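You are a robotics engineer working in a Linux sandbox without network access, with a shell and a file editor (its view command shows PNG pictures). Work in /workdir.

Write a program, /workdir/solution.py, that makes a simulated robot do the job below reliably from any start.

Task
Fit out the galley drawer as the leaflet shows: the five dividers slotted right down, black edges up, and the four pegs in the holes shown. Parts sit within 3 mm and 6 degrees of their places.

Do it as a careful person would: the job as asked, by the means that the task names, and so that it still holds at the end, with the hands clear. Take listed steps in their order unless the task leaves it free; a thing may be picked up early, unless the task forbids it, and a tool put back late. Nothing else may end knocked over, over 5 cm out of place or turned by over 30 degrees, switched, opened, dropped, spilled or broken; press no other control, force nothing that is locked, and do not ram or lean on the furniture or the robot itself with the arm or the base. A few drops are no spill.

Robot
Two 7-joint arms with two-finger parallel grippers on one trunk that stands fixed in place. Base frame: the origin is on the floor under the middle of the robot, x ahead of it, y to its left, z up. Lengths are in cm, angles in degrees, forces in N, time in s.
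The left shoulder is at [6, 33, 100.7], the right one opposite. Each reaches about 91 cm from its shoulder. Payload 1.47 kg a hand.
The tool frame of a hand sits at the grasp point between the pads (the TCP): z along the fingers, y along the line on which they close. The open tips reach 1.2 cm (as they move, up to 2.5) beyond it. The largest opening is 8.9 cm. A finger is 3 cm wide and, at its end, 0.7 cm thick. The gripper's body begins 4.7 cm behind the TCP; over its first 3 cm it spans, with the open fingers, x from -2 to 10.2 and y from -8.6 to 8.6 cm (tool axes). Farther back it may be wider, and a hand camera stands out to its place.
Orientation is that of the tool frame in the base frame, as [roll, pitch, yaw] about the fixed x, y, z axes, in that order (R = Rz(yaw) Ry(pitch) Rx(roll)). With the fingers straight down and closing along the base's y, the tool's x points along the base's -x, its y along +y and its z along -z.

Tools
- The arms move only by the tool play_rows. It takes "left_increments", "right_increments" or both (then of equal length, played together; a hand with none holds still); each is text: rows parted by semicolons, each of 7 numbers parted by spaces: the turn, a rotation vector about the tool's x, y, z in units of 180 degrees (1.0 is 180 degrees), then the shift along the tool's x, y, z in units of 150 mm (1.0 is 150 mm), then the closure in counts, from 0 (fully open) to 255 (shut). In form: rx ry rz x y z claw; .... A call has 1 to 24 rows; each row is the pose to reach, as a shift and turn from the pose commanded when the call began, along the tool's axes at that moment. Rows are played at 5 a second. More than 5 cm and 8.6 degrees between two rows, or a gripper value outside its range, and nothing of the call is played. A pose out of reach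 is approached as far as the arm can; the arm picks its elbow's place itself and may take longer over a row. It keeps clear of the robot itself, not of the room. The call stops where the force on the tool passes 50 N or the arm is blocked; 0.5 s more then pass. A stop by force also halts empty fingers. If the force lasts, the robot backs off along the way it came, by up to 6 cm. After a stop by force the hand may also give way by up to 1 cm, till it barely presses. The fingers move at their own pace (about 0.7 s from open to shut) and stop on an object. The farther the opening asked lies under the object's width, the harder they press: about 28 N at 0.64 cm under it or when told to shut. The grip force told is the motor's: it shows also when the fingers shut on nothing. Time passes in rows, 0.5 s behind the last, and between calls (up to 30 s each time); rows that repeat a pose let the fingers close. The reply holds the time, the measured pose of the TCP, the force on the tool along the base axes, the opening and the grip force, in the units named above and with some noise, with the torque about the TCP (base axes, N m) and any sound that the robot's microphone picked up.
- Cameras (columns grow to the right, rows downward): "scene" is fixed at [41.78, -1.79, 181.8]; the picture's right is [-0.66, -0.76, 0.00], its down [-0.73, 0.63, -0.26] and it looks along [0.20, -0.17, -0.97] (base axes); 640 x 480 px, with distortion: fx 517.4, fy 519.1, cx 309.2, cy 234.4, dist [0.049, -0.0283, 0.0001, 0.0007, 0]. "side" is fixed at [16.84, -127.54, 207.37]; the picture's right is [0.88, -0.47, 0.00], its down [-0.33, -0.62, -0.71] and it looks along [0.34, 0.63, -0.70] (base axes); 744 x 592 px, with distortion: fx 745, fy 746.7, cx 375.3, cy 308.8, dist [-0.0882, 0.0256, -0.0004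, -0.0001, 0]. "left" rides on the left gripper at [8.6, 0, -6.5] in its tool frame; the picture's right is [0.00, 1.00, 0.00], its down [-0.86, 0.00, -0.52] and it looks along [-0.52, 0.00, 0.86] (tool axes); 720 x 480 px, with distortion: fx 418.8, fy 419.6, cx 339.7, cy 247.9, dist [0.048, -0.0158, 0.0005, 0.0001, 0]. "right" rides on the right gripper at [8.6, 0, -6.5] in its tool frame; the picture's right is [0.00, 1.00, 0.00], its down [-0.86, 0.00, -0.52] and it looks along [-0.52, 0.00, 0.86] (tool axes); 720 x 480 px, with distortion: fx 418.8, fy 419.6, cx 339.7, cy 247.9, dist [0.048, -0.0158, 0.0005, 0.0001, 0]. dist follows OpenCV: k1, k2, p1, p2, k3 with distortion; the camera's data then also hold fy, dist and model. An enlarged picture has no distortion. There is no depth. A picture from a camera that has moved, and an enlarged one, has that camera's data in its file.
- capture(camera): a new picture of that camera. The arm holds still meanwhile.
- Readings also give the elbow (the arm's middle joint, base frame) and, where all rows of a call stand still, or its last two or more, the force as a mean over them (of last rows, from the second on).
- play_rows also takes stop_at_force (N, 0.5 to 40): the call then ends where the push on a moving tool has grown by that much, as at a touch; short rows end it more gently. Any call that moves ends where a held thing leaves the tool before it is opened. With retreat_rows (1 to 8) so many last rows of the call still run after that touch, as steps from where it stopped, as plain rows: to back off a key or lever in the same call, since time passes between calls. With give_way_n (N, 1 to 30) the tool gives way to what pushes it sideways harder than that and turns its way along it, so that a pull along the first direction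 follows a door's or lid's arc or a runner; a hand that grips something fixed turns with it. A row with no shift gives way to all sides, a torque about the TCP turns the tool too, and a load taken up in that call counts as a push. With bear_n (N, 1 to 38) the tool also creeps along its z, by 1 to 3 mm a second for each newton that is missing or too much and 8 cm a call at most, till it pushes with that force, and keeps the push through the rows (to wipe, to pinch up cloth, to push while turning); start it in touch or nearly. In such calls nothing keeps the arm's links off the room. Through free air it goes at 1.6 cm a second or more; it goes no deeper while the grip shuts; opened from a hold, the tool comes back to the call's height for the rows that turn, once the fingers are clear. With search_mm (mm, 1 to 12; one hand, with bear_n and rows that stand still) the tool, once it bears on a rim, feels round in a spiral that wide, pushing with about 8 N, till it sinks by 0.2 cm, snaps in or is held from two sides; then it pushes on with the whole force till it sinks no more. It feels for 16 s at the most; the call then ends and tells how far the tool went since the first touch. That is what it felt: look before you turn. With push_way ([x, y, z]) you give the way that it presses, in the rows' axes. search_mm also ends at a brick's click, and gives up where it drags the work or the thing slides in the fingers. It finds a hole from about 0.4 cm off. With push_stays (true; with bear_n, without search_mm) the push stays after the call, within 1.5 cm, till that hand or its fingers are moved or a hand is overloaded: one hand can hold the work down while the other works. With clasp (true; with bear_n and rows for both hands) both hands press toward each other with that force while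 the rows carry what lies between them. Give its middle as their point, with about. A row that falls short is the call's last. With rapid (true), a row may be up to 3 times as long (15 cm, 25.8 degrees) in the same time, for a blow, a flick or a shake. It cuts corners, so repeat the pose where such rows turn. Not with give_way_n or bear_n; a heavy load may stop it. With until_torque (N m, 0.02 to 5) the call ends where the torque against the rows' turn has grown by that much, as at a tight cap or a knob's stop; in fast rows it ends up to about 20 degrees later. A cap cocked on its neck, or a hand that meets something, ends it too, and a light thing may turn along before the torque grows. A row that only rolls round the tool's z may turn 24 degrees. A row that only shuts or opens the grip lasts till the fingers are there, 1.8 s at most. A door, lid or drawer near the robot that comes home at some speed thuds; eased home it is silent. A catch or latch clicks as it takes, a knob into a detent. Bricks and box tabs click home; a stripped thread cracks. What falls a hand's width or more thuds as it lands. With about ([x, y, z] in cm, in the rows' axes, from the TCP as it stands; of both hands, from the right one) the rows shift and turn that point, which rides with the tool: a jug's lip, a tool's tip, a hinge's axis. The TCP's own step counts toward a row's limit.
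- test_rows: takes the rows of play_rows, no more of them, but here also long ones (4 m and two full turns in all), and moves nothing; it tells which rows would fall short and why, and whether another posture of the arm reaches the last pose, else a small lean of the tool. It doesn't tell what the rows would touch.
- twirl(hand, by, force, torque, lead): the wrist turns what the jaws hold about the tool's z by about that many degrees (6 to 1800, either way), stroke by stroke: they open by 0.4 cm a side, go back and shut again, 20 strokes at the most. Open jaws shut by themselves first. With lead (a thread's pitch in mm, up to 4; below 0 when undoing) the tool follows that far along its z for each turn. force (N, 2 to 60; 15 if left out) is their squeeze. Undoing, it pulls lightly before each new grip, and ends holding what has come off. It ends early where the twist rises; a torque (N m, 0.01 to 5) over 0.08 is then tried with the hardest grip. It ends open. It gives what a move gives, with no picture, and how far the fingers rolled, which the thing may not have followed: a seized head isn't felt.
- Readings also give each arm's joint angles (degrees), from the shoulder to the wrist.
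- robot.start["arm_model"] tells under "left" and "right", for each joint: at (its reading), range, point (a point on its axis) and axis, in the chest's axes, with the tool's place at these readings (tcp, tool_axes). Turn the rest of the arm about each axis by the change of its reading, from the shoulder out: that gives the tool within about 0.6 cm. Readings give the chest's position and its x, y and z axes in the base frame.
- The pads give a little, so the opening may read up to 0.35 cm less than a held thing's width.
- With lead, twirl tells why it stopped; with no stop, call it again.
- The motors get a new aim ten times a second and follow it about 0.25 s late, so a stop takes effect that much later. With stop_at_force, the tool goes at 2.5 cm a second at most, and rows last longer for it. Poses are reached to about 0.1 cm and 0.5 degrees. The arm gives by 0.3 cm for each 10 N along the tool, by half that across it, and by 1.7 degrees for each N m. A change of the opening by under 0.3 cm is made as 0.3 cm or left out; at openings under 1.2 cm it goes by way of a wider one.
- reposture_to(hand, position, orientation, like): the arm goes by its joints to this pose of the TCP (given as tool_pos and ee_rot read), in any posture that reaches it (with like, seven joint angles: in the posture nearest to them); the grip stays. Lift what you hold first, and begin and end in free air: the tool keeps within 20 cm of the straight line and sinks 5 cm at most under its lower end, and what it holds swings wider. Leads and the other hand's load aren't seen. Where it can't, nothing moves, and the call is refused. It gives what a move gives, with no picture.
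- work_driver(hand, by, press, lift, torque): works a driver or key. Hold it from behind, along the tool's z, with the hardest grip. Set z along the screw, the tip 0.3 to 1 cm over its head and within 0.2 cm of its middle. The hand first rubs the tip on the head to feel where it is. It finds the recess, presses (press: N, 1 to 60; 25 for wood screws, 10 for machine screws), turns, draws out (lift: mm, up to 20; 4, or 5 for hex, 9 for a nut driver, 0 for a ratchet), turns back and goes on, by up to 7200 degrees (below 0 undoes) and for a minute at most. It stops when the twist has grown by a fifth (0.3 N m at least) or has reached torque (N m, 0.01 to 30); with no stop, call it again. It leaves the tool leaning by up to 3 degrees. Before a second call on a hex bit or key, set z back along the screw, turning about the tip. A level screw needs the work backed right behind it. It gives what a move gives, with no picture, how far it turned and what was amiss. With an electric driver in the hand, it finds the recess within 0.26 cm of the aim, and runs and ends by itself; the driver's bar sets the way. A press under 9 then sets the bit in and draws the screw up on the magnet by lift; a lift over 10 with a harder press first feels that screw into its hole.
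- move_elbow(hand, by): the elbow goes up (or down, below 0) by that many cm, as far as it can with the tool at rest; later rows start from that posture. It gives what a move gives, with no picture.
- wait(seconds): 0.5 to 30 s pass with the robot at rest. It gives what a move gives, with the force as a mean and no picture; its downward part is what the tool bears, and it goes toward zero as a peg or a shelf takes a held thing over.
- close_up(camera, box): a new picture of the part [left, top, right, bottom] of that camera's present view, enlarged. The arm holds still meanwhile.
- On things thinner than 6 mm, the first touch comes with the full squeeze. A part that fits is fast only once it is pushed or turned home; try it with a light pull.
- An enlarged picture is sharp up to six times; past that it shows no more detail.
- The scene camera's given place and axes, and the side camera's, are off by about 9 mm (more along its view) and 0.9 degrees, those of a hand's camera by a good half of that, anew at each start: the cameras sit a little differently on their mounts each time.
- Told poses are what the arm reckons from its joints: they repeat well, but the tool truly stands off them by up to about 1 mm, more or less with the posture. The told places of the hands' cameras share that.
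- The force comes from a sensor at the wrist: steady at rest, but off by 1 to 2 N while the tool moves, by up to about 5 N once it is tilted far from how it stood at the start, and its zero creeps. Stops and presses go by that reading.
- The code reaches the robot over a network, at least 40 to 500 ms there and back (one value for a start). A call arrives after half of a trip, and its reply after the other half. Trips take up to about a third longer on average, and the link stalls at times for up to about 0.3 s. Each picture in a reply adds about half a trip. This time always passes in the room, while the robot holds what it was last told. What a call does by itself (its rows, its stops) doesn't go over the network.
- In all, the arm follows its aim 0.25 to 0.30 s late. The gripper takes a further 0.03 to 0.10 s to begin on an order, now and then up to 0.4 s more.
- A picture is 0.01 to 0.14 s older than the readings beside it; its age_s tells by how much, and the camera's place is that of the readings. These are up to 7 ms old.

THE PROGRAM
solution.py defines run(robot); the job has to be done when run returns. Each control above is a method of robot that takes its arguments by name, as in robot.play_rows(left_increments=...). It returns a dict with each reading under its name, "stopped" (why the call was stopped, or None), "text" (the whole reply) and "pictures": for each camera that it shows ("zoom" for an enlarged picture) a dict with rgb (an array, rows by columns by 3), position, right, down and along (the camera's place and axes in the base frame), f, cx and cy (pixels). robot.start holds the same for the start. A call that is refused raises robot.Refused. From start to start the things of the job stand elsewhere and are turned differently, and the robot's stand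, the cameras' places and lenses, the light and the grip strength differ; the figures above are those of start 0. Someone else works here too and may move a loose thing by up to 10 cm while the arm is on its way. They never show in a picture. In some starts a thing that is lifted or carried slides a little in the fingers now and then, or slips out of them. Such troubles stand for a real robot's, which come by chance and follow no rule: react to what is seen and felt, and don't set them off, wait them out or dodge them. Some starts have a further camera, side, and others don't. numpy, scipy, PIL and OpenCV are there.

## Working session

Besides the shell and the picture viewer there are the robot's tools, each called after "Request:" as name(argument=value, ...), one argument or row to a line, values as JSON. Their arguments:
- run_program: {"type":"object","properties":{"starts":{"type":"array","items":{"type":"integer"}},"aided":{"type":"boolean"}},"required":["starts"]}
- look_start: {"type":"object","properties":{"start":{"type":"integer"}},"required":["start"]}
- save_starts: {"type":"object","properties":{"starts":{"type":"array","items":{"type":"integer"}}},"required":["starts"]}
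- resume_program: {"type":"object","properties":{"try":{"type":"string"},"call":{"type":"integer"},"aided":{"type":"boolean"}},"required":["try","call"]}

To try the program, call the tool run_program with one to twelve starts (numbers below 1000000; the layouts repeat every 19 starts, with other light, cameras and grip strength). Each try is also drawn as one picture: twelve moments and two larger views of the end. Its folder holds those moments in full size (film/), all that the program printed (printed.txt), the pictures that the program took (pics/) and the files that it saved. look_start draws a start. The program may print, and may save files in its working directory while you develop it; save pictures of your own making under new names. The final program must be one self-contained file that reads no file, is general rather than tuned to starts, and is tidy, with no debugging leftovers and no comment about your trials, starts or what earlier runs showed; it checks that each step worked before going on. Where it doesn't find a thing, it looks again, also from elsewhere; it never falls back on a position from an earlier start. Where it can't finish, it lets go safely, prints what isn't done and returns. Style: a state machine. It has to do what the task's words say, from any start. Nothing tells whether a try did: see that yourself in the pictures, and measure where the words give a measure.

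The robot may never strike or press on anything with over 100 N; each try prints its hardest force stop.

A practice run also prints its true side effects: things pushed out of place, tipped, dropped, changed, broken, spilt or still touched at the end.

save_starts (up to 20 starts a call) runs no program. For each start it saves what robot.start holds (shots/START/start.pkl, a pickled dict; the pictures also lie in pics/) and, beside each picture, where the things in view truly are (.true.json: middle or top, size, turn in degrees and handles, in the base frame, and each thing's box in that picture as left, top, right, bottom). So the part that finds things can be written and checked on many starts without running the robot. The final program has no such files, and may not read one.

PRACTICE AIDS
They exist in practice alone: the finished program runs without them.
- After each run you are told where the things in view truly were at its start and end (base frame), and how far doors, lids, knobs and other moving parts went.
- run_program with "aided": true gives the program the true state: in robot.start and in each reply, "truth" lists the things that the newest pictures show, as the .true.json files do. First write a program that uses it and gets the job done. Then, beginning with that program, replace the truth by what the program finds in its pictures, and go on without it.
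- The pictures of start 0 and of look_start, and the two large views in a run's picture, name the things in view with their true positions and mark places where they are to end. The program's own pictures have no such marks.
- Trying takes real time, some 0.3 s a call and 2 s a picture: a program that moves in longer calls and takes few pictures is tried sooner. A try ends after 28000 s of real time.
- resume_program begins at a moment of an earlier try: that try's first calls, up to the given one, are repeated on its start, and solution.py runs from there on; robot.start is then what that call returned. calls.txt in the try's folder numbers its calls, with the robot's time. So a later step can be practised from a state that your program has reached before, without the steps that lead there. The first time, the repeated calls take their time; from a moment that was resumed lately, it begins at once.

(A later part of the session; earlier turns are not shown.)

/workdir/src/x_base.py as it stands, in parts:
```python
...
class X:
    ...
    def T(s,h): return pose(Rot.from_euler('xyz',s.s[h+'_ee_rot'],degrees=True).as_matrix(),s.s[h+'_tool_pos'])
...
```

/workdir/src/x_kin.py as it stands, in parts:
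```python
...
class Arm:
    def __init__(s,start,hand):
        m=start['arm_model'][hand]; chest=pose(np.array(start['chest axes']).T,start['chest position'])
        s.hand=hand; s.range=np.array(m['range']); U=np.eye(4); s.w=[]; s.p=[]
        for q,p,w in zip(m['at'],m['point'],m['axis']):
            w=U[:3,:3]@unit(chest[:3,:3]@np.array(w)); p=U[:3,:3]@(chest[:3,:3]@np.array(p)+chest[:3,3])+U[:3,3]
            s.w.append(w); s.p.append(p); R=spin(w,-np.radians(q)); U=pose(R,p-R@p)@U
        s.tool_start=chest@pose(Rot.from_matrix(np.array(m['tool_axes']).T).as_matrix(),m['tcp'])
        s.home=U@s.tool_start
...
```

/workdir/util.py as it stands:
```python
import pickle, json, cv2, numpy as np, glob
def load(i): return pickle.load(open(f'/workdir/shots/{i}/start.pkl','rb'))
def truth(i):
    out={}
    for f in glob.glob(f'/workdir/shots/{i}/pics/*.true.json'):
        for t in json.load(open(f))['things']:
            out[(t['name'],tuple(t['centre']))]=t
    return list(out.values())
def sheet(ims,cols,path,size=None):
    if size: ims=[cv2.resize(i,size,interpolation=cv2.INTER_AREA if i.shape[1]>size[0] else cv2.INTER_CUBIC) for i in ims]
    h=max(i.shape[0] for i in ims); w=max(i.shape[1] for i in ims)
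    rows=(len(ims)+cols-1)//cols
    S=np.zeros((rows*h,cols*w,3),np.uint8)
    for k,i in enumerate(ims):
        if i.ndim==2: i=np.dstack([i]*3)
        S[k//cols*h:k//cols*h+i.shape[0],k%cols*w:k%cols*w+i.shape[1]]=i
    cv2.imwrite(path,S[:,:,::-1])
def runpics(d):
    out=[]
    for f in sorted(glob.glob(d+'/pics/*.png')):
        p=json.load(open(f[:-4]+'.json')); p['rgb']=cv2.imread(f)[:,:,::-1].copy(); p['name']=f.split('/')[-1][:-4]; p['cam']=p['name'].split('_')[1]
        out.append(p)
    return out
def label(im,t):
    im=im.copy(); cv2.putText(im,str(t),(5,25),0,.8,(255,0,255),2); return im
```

View /workdir/tmp/a.png

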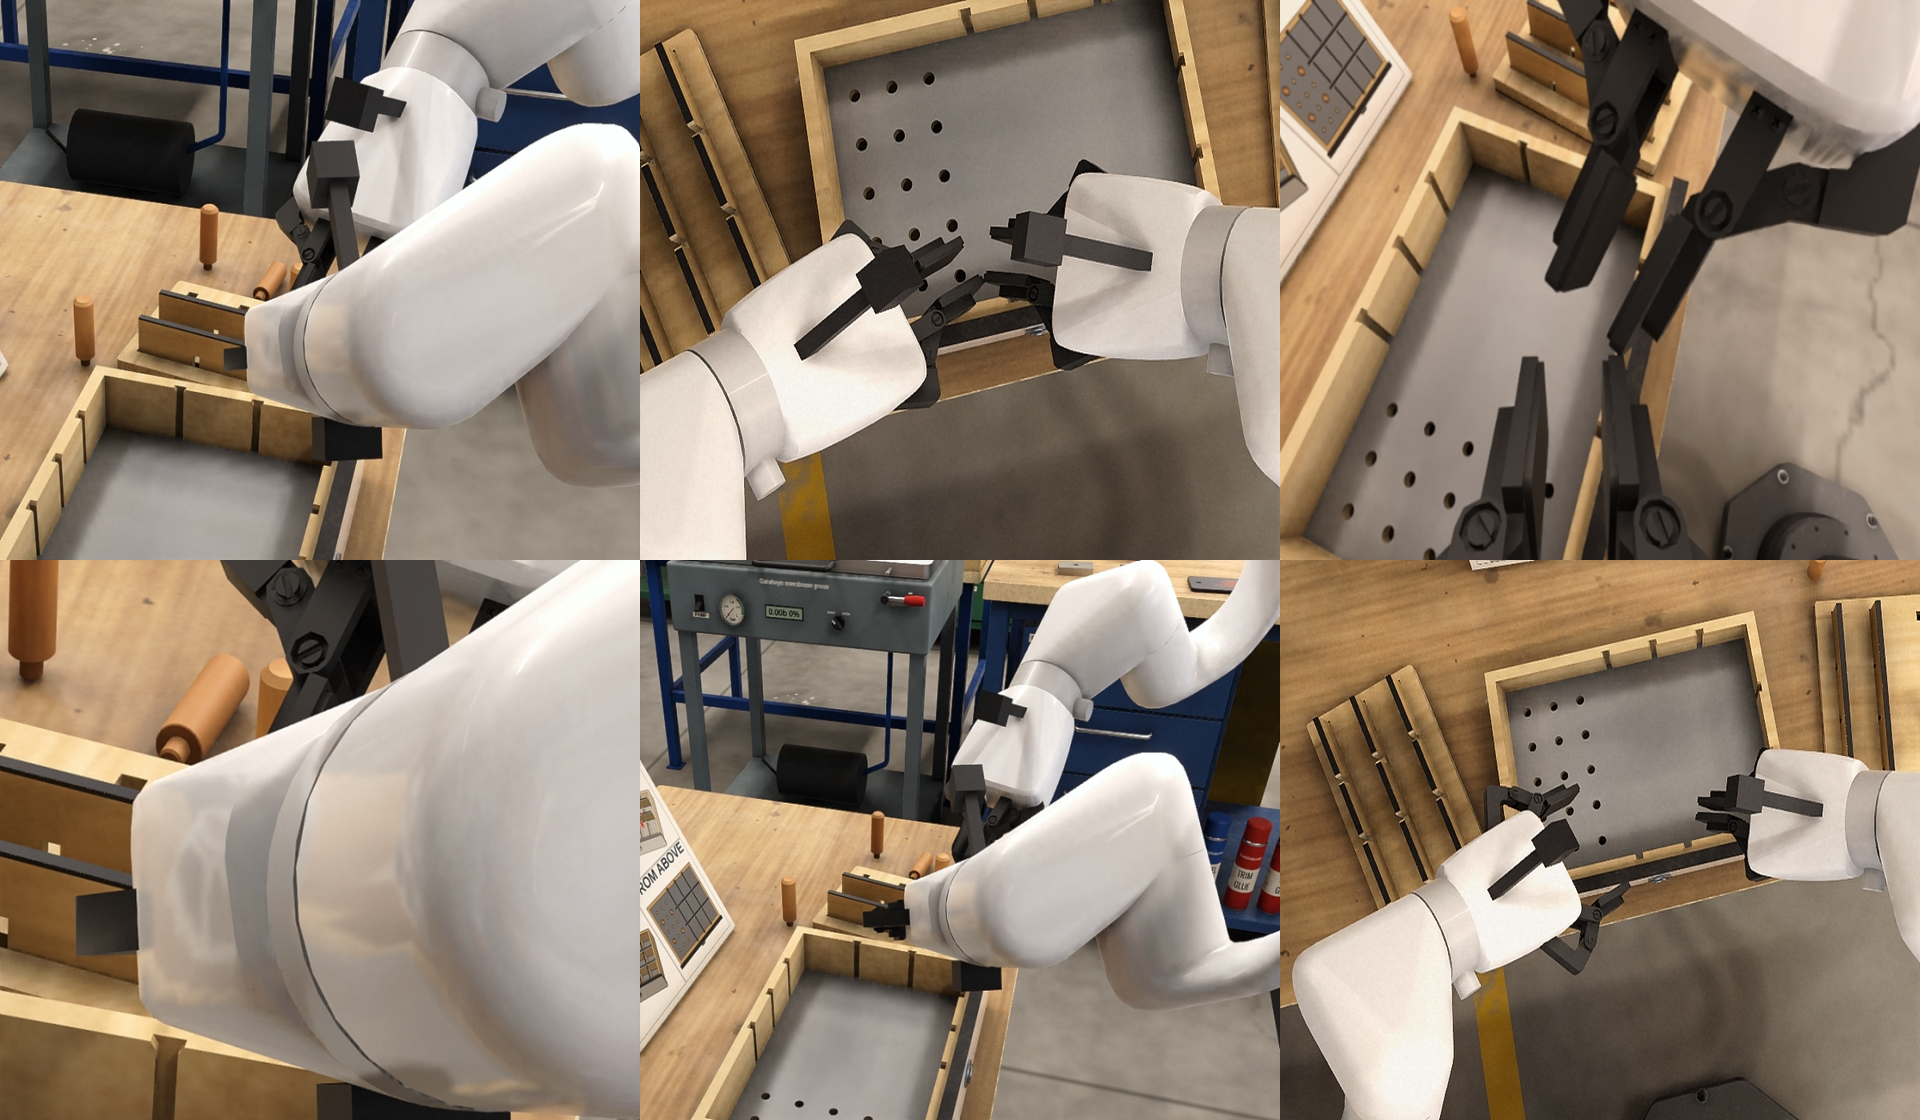

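View /workdir/tmp/b.png

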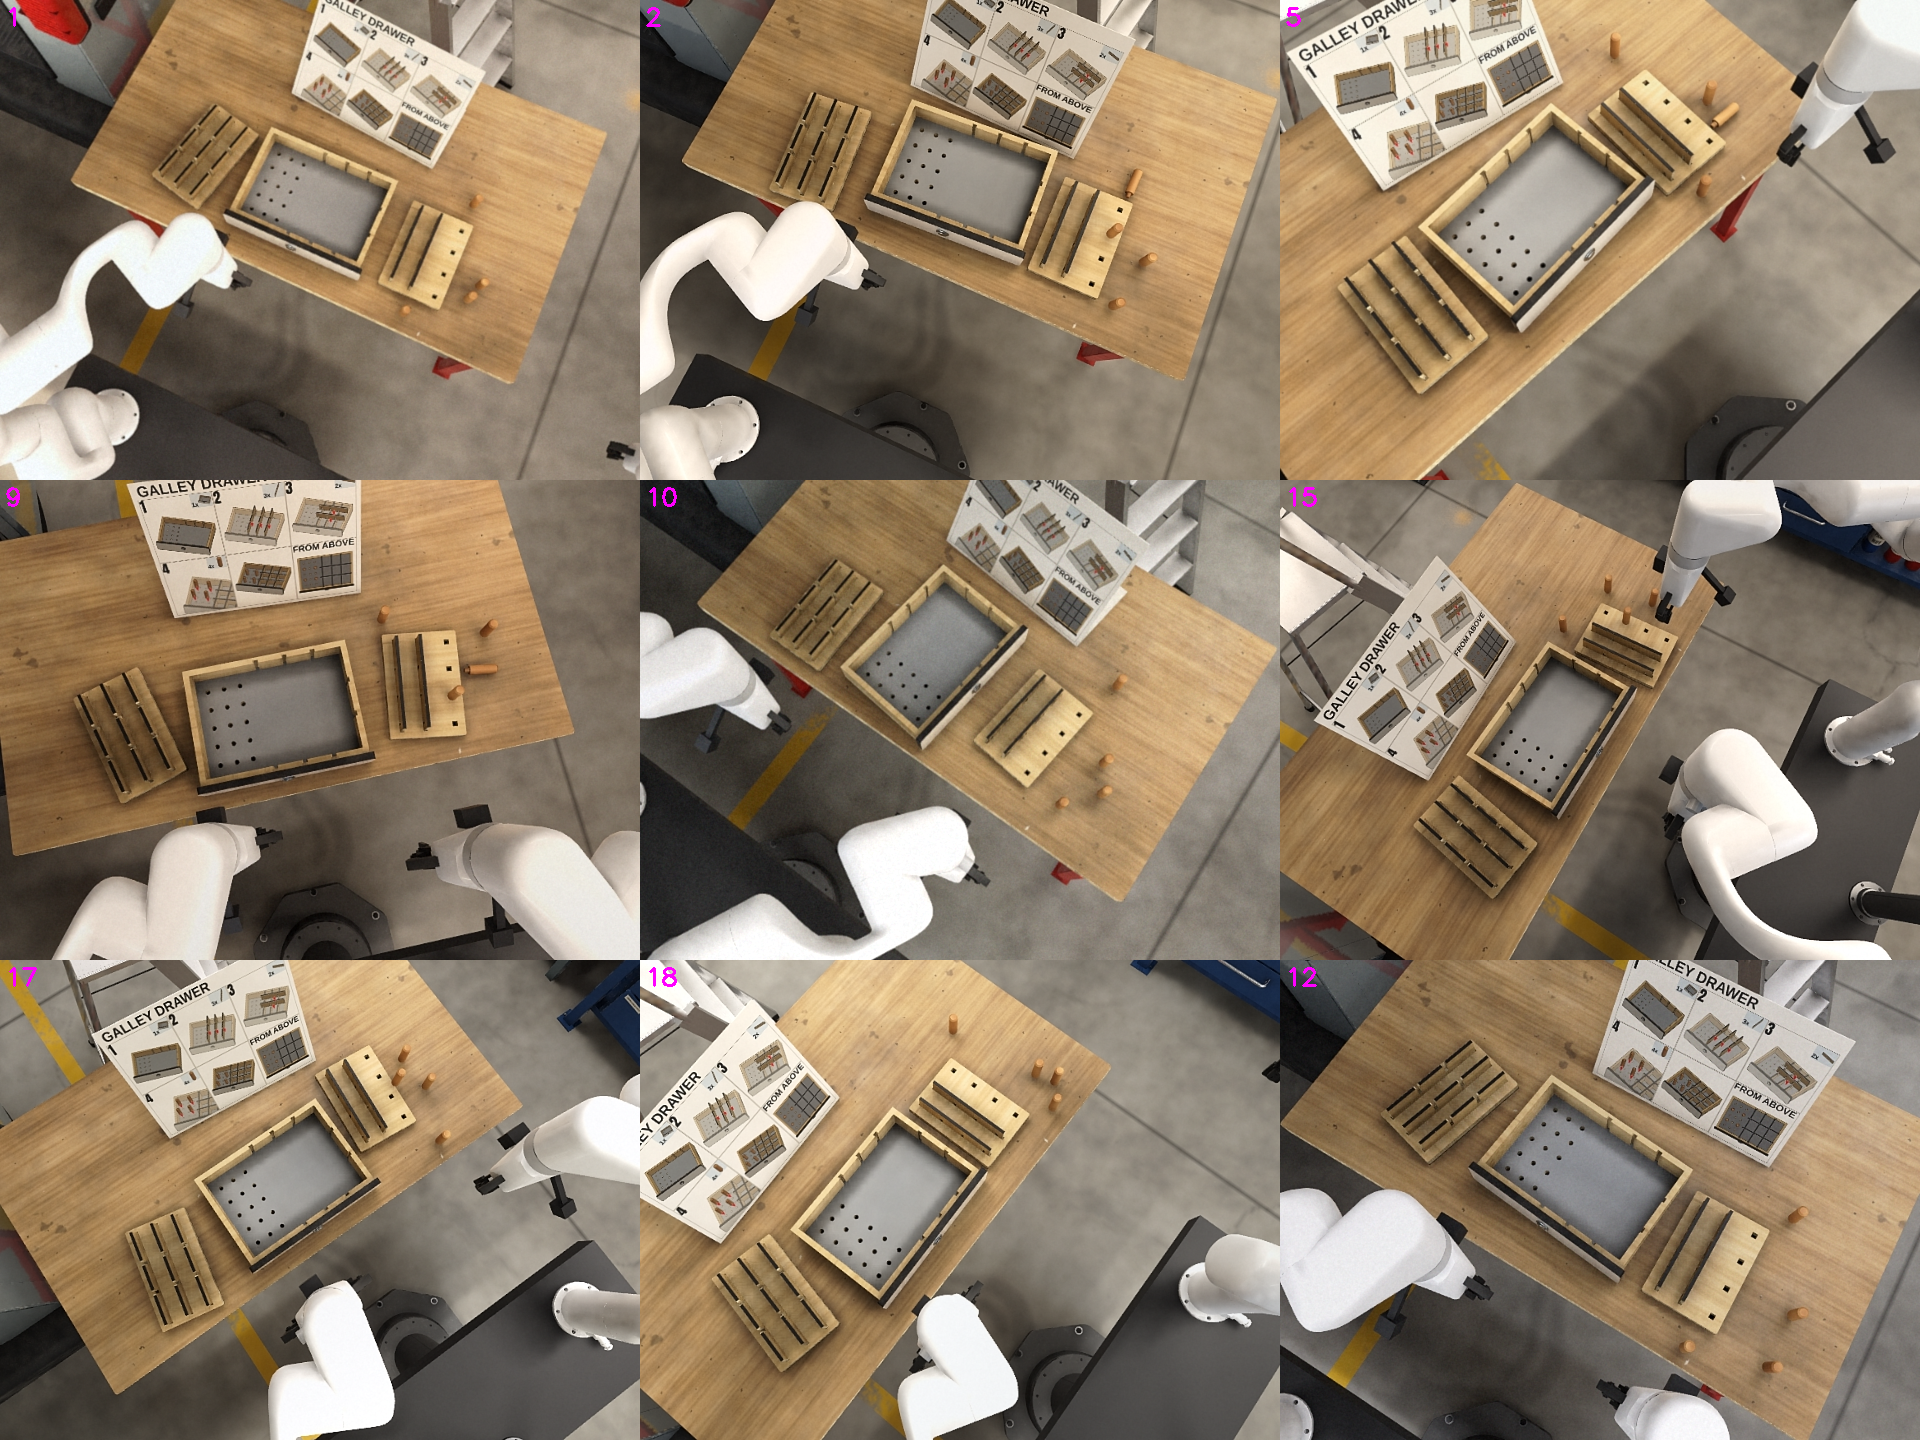

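```bash
cd /workdir && python -c "
from util import *
import pickle
P={p['name']:p for p in runpics('runs/005_start9')}
print(list(P))
ims=[label(P[n]['rgb'],n) for n in P if n[:3] in ('075','079','084','092','096','066','067')]
Z=pickle.load(open('runs/003_start2/zooms.pkl','rb')); print(type(Z), list(Z) if isinstance(Z,dict) else [z.get('tag') for z in Z])
for k in ('comb','leaf'):
    ims.append(Z[k]['rgb'])
sheet(ims,3,'tmp/a.png',(660,440))
"
```

```text
['000_left', '000_right', '000_scene', '000_side', '006_left', '010_left', '013_left', '017_left', '020_left', '024_left', '025_zoom', '029_left', '030_zoom', '033_left', '034_zoom', '035_zoom', '040_right', '044_right', '047_right', '051_right', '055_right', '058_right', '062_right', '063_zoom', '066_right', '067_zoom', '075_left', '079_left', '084_left', '092_right', '096_right', '101_right']
<class 'dict'> ['leaf', 'leaf2', 'comb', 'combside', 'drawer', 'lying']
```

View /workdir/tmp/a.png

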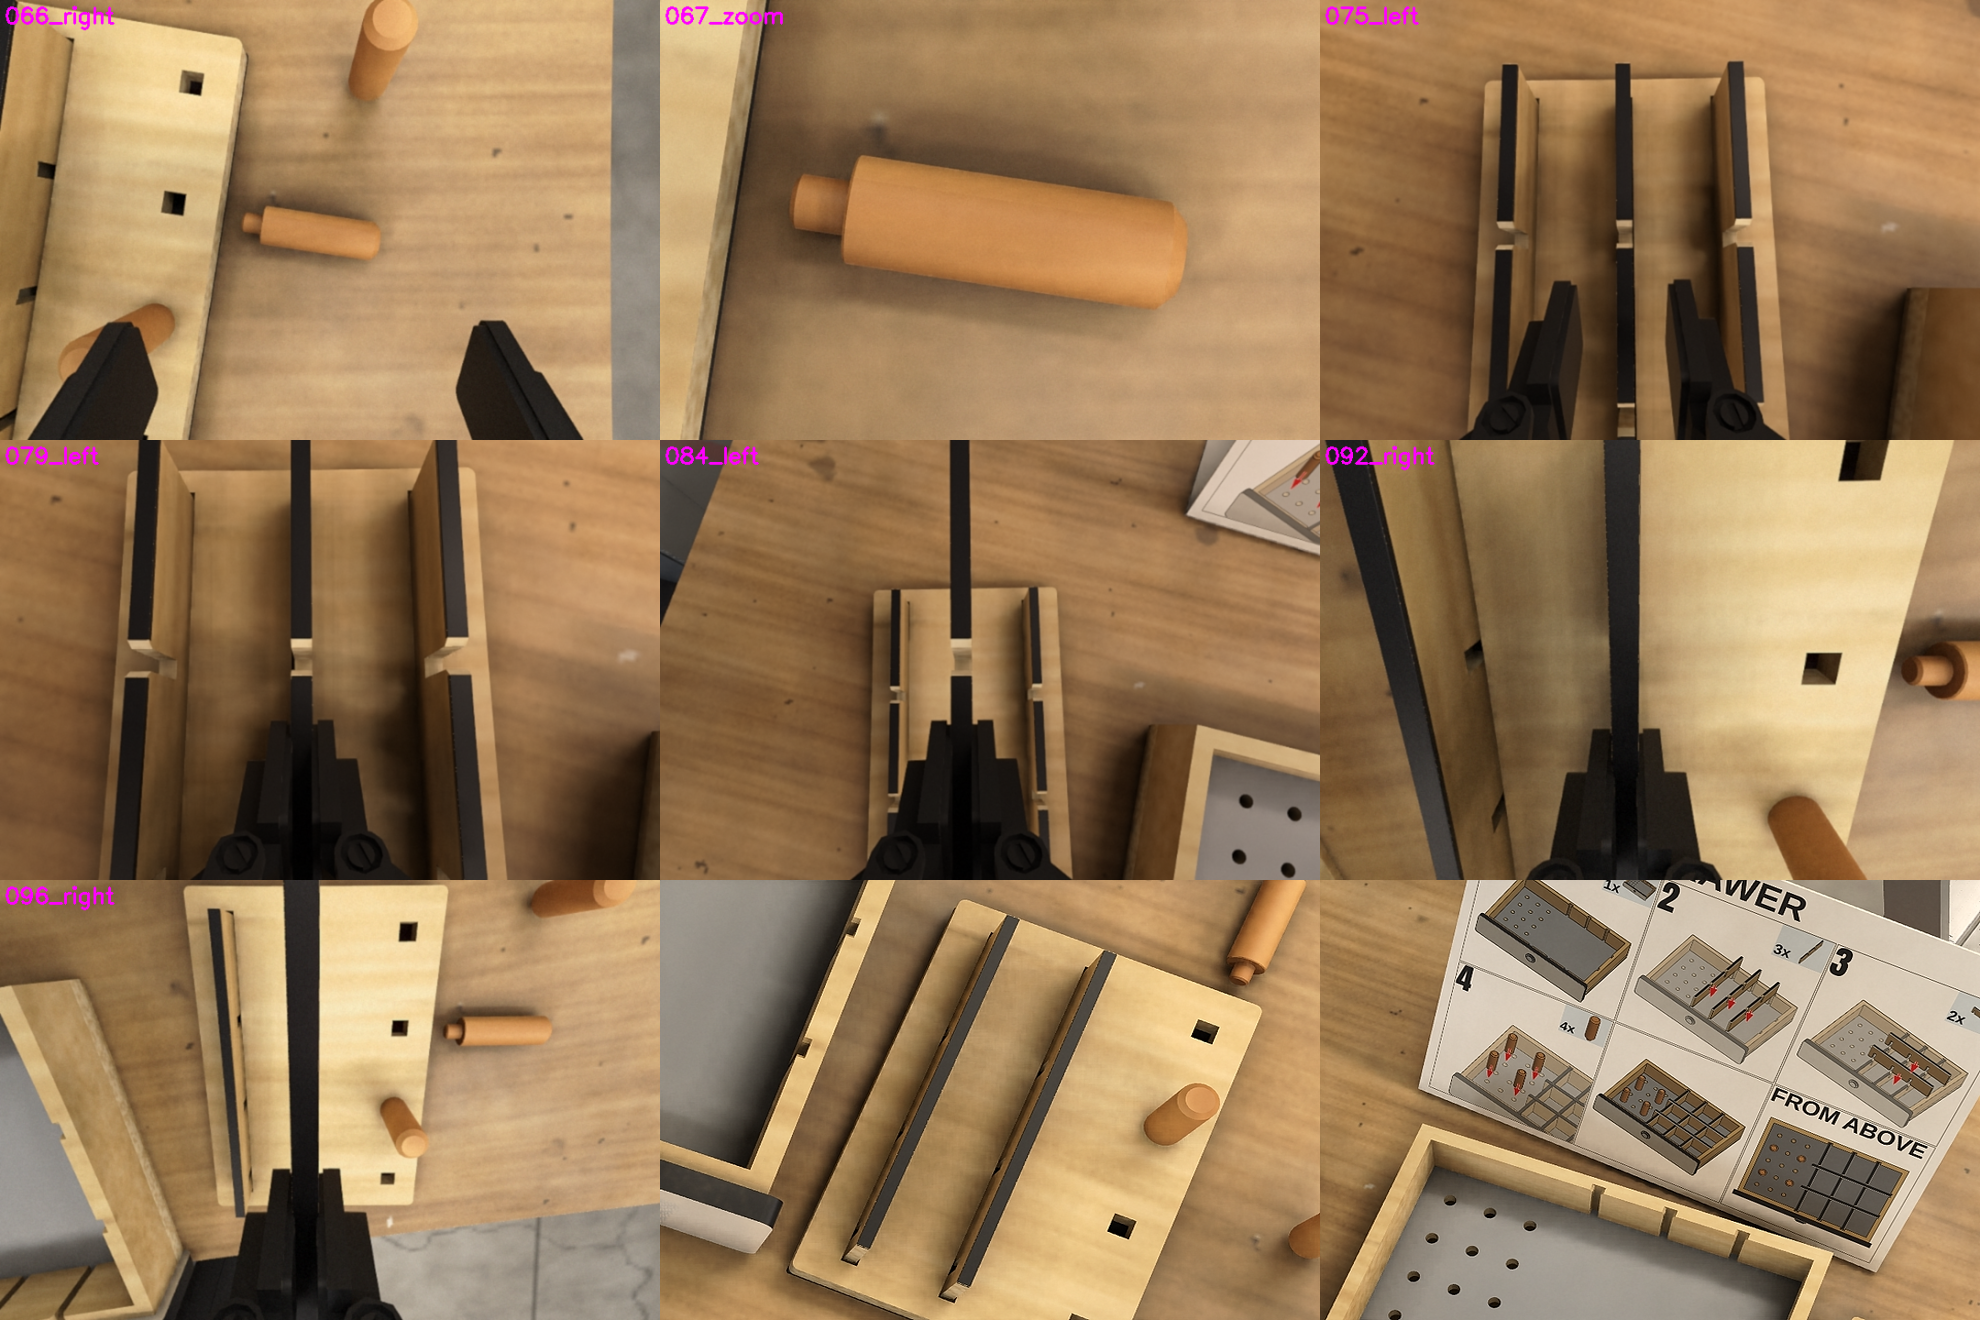

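```bash
mkdir -p /workdir/mod && cd /workdir/mod && cat > 10_geometry.py <<'EOF'
"""Fit out the galley drawer: three cross dividers, two comb dividers, then four pegs.

Things are found by scanning pictures for their patterns, and measured by fitting their edges.
The drawer serves to calibrate the cameras. A planner chooses hands and grasps, with a handover
where no single grasp serves both ends. The job itself is the state machine in class Job.

Lengths are in cm, angles in degrees, forces in N. Poses are 4 x 4 matrices in the base frame.
"""
from collections import namedtuple
from itertools import product

import cv2
import numpy as np
from scipy.ndimage import gaussian_filter1d, map_coordinates
from scipy.spatial.transform import Rotation

HANDS = ("left", "right")
OTHER = {"left": "right", "right": "left"}
SIDE = {"left": 1, "right": -1}
X, Y, Z = np.eye(3)
inverse = np.linalg.inv
length = np.linalg.norm


class Setback(Exception):
    """A step did not work; the state machine looks again and tries anew."""


# ------------------------------------------------------------------------------------ geometry

def unit(v):
    return v / np.maximum(length(v, axis=-1, keepdims=True), 1e-12)


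def dot(a, b):
    return (a * b).sum(-1)


def times(matrix, v):
    return (matrix @ np.asarray(v)[..., None])[..., 0]


def transposed(matrix):
    return np.swapaxes(matrix, -1, -2)


def spin(axis, angle):
    """Rotation matrices about unit axes; axes and angles broadcast."""
    angle = np.radians(angle)[..., None, None]
    skew = np.cross(np.eye(3), np.asarray(axis, float)[..., None, :])
    return np.eye(3) + np.sin(angle) * skew + (1 - np.cos(angle)) * (skew @ skew)


def angle_about(axis, a, b):
    """The turn about `axis` that brings a towards b."""
    return np.degrees(np.arctan2(dot(axis, np.cross(a, b)),
                                 dot(a, b) - dot(a, axis) * dot(b, axis)))


def angle_between(a, b):
    return np.degrees(np.arccos(np.clip(dot(unit(a), unit(b)), -1, 1)))


def pose(rotation=np.eye(3), position=(0, 0, 0)):
    rotation, position = np.asarray(rotation, float), np.asarray(position, float)
    result = np.zeros(np.broadcast_shapes(rotation.shape[:-2], position.shape[:-1]) + (4, 4))
    result[..., :3, :3], result[..., :3, 3], result[..., 3, 3] = rotation, position, 1
    return result


def apply(frame, points):
    return np.asarray(points, float) @ frame[:3, :3].T + frame[:3, 3]


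def shifted(frame, by):
    return pose(position=by) @ frame


def twist(x):
    """The pose for a shift (x[:3]) and a rotation vector (x[3:])."""
    return pose(Rotation.from_rotvec(x[3:], degrees=True).as_matrix(), x[:3])


def untwist(frame):
    return np.r_[frame[:3, 3], Rotation.from_matrix(frame[:3, :3]).as_rotvec(degrees=True)]


def frame_along(axis, beside=Z):
    """Axes whose z is `axis` and whose x is as near to `beside` as can be."""
    z = unit(np.asarray(axis, float))
    y = unit(np.cross(z, beside + np.array([1e-4, 0, 2e-4])))
    return np.stack([np.cross(y, z), y, z], -1)


class Boxes:
    """A set of oriented boxes: the shape of a thing, of a hand or of all that is in the way."""

    def __init__(self, frames=np.zeros((0, 4, 4)), halves=np.zeros((0, 3))):
        self.frames, self.halves = frames, halves

    @classmethod
    def spanning(cls, *spans):
        """Boxes from (x0, x1, y0, y1, z0, z1)."""
        spans = np.array(spans, float).reshape(-1, 3, 2)
        return cls(pose(position=spans.mean(2)), abs(spans[..., 1] - spans[..., 0]) / 2)

    def __add__(self, other):
        return Boxes(np.concatenate([self.frames, other.frames]),
                     np.concatenate([self.halves, other.halves]))

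    def at(self, frame):
        return Boxes(frame @ self.frames, self.halves)

    def corners(self):
        local = np.array(list(product((-1, 1), repeat=3))) * self.halves[:, None]
        return local @ transposed(self.frames[:, :3, :3]) + self.frames[:, None, :3, 3]

    def gaps(self, others, poses=np.eye(4)[None], enough=3.0):
        """For each pose of these boxes their least gap to `others`, counted up to `enough`."""
        least = np.full(len(poses), enough)
        into = inverse(others.frames)
        for first in range(0, len(poses), 500):
            frames = poses[first:first + 500, None] @ self.frames
            middles = np.tensordot(frames[..., 3], into[:, :3], (2, 2))
            apart = length(np.maximum(abs(middles) - others.halves, 0), axis=-1)
            p, i, j = np.nonzero(apart < length(self.halves, axis=1)[:, None] + enough)
            mine = transposed((into[j] @ frames[p, i])[:, :3, :3])
            crossed = np.cross(mine[:, :, None], np.eye(3)).reshape(-1, 9, 3)
            axes = np.concatenate([mine, np.broadcast_to(np.eye(3), mine.shape), unit(crossed)], 1)
            split = (abs(times(axes, middles[p, i, j])) - times(abs(axes), others.halves[j])
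                     - times(abs(axes @ transposed(mine)), self.halves[i]))
            split[length(axes, axis=2) < 0.5] = -np.inf
            np.minimum.at(least, first + p, split.max(1))
        return least

    def gap(self, others, enough=3.0):
        return self.gaps(others, enough=enough)[0]

    def hide(self, eye, points, shrink=0.04):
        """Which of the points lie behind a box as seen from `eye`."""
        into = inverse(self.frames)
        start = points @ transposed(into[:, :3, :3]) + into[:, None, :3, 3]
        way = times(into, np.r_[eye, 1])[:, None, :3] - start + 1e-9
        halves = self.halves[:, None] - shrink
        a, b = (-halves - start) / way, (halves - start) / way
        enter, leave = np.minimum(a, b).max(2), np.maximum(a, b).min(2)
        return ((enter < leave) & (leave > 0) & (enter < 0.9)).any(0)


EOF
cat > 20_arm.py <<'EOF'
# ---------------------------------------------------------------------------------------- robot

FULL_OPENING = 8.88
CAMERA_MOUNT = pose(spin(Z, 90) @ spin(X, -31.15), (8.63, 0, -6.46))


def tip_depth(opening):
    """How far the fingertips reach beyond the TCP."""
    return 5.5 * np.sqrt(1 - ((opening / 2 - 0.9) / 5.5) ** 2) - 2.99


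def hand_shape(opening):
    """The gripper, its camera and the flange, in the tool frame."""
    tip, half = tip_depth(opening), opening / 2
    spans = [(-2.2, 2.2, -4.6, 4.6, -7.7, -5.3), (-3.8, 3.8, -5.2, 5.2, -16, -7.7),
             (6.2, 10.4, -2, 2, -10.5, -4.7), (3, 8, -1, 1, -16, -9),
             (-4.4, 4.4, -5.5, 5.5, -28, -16)]
    for s in (-1, 1):
        spans += [(-1.5, 1.5, s * half, s * (half + 0.9), tip - 1.5, tip),
                  (-1.5, 1.5, s * half, s * (half + 1.6), tip - 3.4, tip - 1.5),
                  (-1.6, 1.6, s * half, s * (half + 3.2), tip - 7, tip - 3.4),
                  (-1.6, 1.6, s * half, s * max(6.4, half + 4.2), -9.5, tip - 7)]
    return Boxes.spanning(*spans)


class Arm:
    """Kinematics of one arm, as screws about its joint axes at zero angles."""

    EASY = np.array([20, 10, 0, 110, 0, 60, 20.0])
    STRAIN = 1 / np.array([90, 120, 70, np.inf, 90, 90, 130])

    def __init__(self, start, hand):
        model = start["arm_model"][hand]
        frame = pose(np.array(start["chest axes"]).T, start["chest position"])
        self.range = np.array(model["range"])
        self.axes, self.points = [], []
        for angle, point, axis in zip(model["at"], model["point"], model["axis"]):
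            point, axis = apply(frame, point), unit(frame[:3, :3] @ axis)
            self.axes.append(axis)
            self.points.append(point)
            back = spin(axis, -angle)
            frame = pose(back, point - back @ point) @ frame
        tool_axes = Rotation.from_matrix(np.array(model["tool_axes"]).T).as_matrix()
        self.home = frame @ pose(tool_axes, model["tcp"])
        self.shoulder, self.elbow, self.wrist = (self.points[i] for i in (0, 3, 4))
        self.span = length(self.elbow - self.shoulder) + length(self.wrist - self.elbow)
        self.wrist_in_tool = apply(inverse(self.home), self.wrist)

    def links(self, joints):
        frames = [np.eye(4)]
        for axis, point, angle in zip(self.axes, self.points, np.asarray(joints, float).T):
            turn = spin(axis, angle)
            frames.append(frames[-1] @ pose(turn, point - turn @ point))
        return frames[1:]

    def tool(self, joints):
        return self.links(joints)[-1] @ self.home

    def shape(self, joints):
        """Upper arm, forearm and wrist."""
        links = self.links(joints)
        elbow, wrist = apply(links[2], self.elbow), apply(links[4], self.wrist)
        flange = apply(links[6] @ self.home, self.wrist_in_tool * Z)
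        shape = Boxes()
        for a, b, link, half in ((self.shoulder, elbow, 3, (9, 7, 6)),
                                 (elbow, wrist, 5, (9, 6.5, 5)), (wrist, flange, 5, (6, 5, 4.5))):
            frame = pose(frame_along(b - a, links[link][:3, :3] @ self.axes[link]), (a + b) / 2)
            shape += Boxes(frame[None], np.array([half + length(b - a) / 2 * Z]))
        return shape

    def slack(self, tools):
        """How far the arm could still stretch at these tool poses; below 0 is out of reach."""
        axis = tools[..., :3, 2]
        way = self.shoulder - tools[..., :3, 3] - self.wrist_in_tool[2] * axis
        across = length(np.cross(way, axis), axis=-1) - length(self.wrist_in_tool[:2])
        return self.span - np.hypot(dot(way, axis), across)

    def postures(self, tool, near=None):
        """Joint angles that reach a tool pose, by a sweep of the last joint; the easiest first."""
        axes, shoulder, elbow = self.axes, self.shoulder, self.elbow
        motion = tool @ inverse(self.home)
        q7 = np.arange(-170, 171.0, 2)
        undo = spin(axes[6], -q7)
        wrist = apply(motion, self.points[6] + undo @ (self.wrist - self.points[6])) - shoulder
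        upper, fore = shoulder - elbow, self.wrist - elbow
        bend = (dot(upper, upper) + dot(fore, fore) - dot(wrist, wrist)) / (
            2 * length(upper) * length(fore))
        q7, undo, wrist, bend = (v[abs(bend) < 1] for v in (q7, undo, wrist, bend))
        link6 = motion[:3, :3] @ undo
        q4 = (angle_about(axes[3], fore, upper) - np.degrees(np.arccos(bend))) % 360
        turn4 = spin(axes[3], q4)
        bent, line = turn4 @ fore - upper, unit(wrist)
        aim = spin(unit(np.cross(bent, line)), angle_between(bent, line))
        axis5, axis6 = aim @ turn4 @ axes[4], link6 @ axes[5]
        along = dot(axis5, line) * dot(axis6, line)
        a, b = dot(axis5, axis6) - along, dot(np.cross(line, axis5), axis6)
        cosine = -along / np.maximum(np.hypot(a, b), 1e-9)
        found = []
        for swing, lift in product((1, -1), repeat=2):
            swivel = np.arctan2(b, a) + swing * np.arccos(np.clip(cosine, -1, 1))
            link3 = spin(line, np.degrees(swivel)) @ aim
            rest = transposed(link3 @ turn4) @ link6
            q5 = angle_about(axes[4], axes[5], rest @ axes[5])
            q6 = -angle_about(axes[5], axes[4], transposed(rest) @ axes[4])
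            q2 = lift * angle_between(link3 @ axes[2], axes[2])
            turn2 = spin(axes[1], q2)
            q1 = angle_about(axes[0], turn2 @ axes[2], link3 @ axes[2])
            rest = transposed(spin(axes[0], q1) @ turn2) @ link3
            q3 = angle_about(axes[2], axes[1], rest @ axes[1])
            found.append(np.stack([q1, q2, q3, q4, q5, q6, q7], 1)[abs(cosine) < 1])
        found = np.concatenate(found)
        room = np.minimum(found - self.range[:, 0], self.range[:, 1] - found)
        cost = (((found - self.EASY) * self.STRAIN) ** 2).sum(1) + np.exp(-room / 8).sum(1) * 3
        if near is not None:
            cost += (((found - near) / 120) ** 2).sum(1)
        order = np.argsort(cost)
        return found[order[room[order].min(1) > 6]]


EOF
cat > /workdir/dev.py <<'EOF'
import sys,glob
sys.path.insert(0,'/workdir')
from util import *
for _f in sorted(glob.glob('/workdir/mod/[0-8]*.py')): exec(compile(open(_f).read(),_f,'exec'))
np.set_printoptions(precision=2,suppress=True,linewidth=160)
def pin(p,P):
    d=np.asarray(P)-p['position']; z=np.maximum(d@np.array(p['along']),.5)
    return np.stack([p['f']*(d@np.array(p['right']))/z+p['cx'],p['f']*(d@np.array(p['down']))/z+p['cy']],-1)
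def drawboxes(im,p,B,col=(0,255,0)):
    for c in B.corners():
        u=np.clip(pin(p,c),-5000,5000).round().astype(int)
        for i in range(8):
            for b in(1,2,4):
                if not i&b: cv2.line(im,tuple(map(int,u[i])),tuple(map(int,u[i|b])),col,1,cv2.LINE_AA)
    return im
EOF
cd /workdir && cat > tmp/t1.py <<'EOF'
exec(open('/workdir/dev.py').read())
import time
s=load(9); A={h:Arm(s,h) for h in HANDS}
for h in HANDS:
    q=np.array(s[h+'_joint angles']); T=A[h].tool(q); print(T[:3,3],s[h+'_tool_pos'],A[h].slack(T)); t=time.time(); Q=A[h].postures(T); print(len(Q),time.time()-t,abs(A[h].tool(Q)-T).max(),Q[0])
P=[p for p in pickle.load(open('runs/006_start9/pics.pkl','rb')) if p['tag']=='both']
ims=[]
for p in (P[0],P[1],P[4],P[5]):
    im=p['rgb'].copy()
    for h in HANDS:
        drawboxes(im,p,hand_shape(p[h+'_w']).at(p[h+'_T'])); drawboxes(im,p,A[h].shape(p[h+'_q']),(255,0,0))
    ims.append(im)
for i in (9,1):
  s=load(i)
  for c in ('side',):
    if c not in s['pictures']: continue
    p=s['pictures'][c]; im=p['rgb'].copy()
    for h in HANDS:
        a=Arm(s,h); q=s[h+'_joint angles']; drawboxes(im,p,hand_shape(8.88).at(a.tool(q))); drawboxes(im,p,a.shape(q),(255,0,0))
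    ims.append(im)
sheet(ims,3,'tmp/a.png',(660,600))
EOF
python tmp/t1.py
```

```text
[ 45.71   7.33 103.34] [45.73, 7.35, 103.27] 16.755830378059862
116 0.002479076385498047 0.00314671191921434 [  -6.8    -1.68   39.09  107.5     1.11   73.71 -148.  ]
[ 39.08 -24.83 110.33] [39.1, -24.83, 110.34] 21.57965824973185
181 0.0022573471069335938 0.01088868746566618 [  51.27  -30.48  -26.94  119.2   -13.35   88.42 -152.  ]
```

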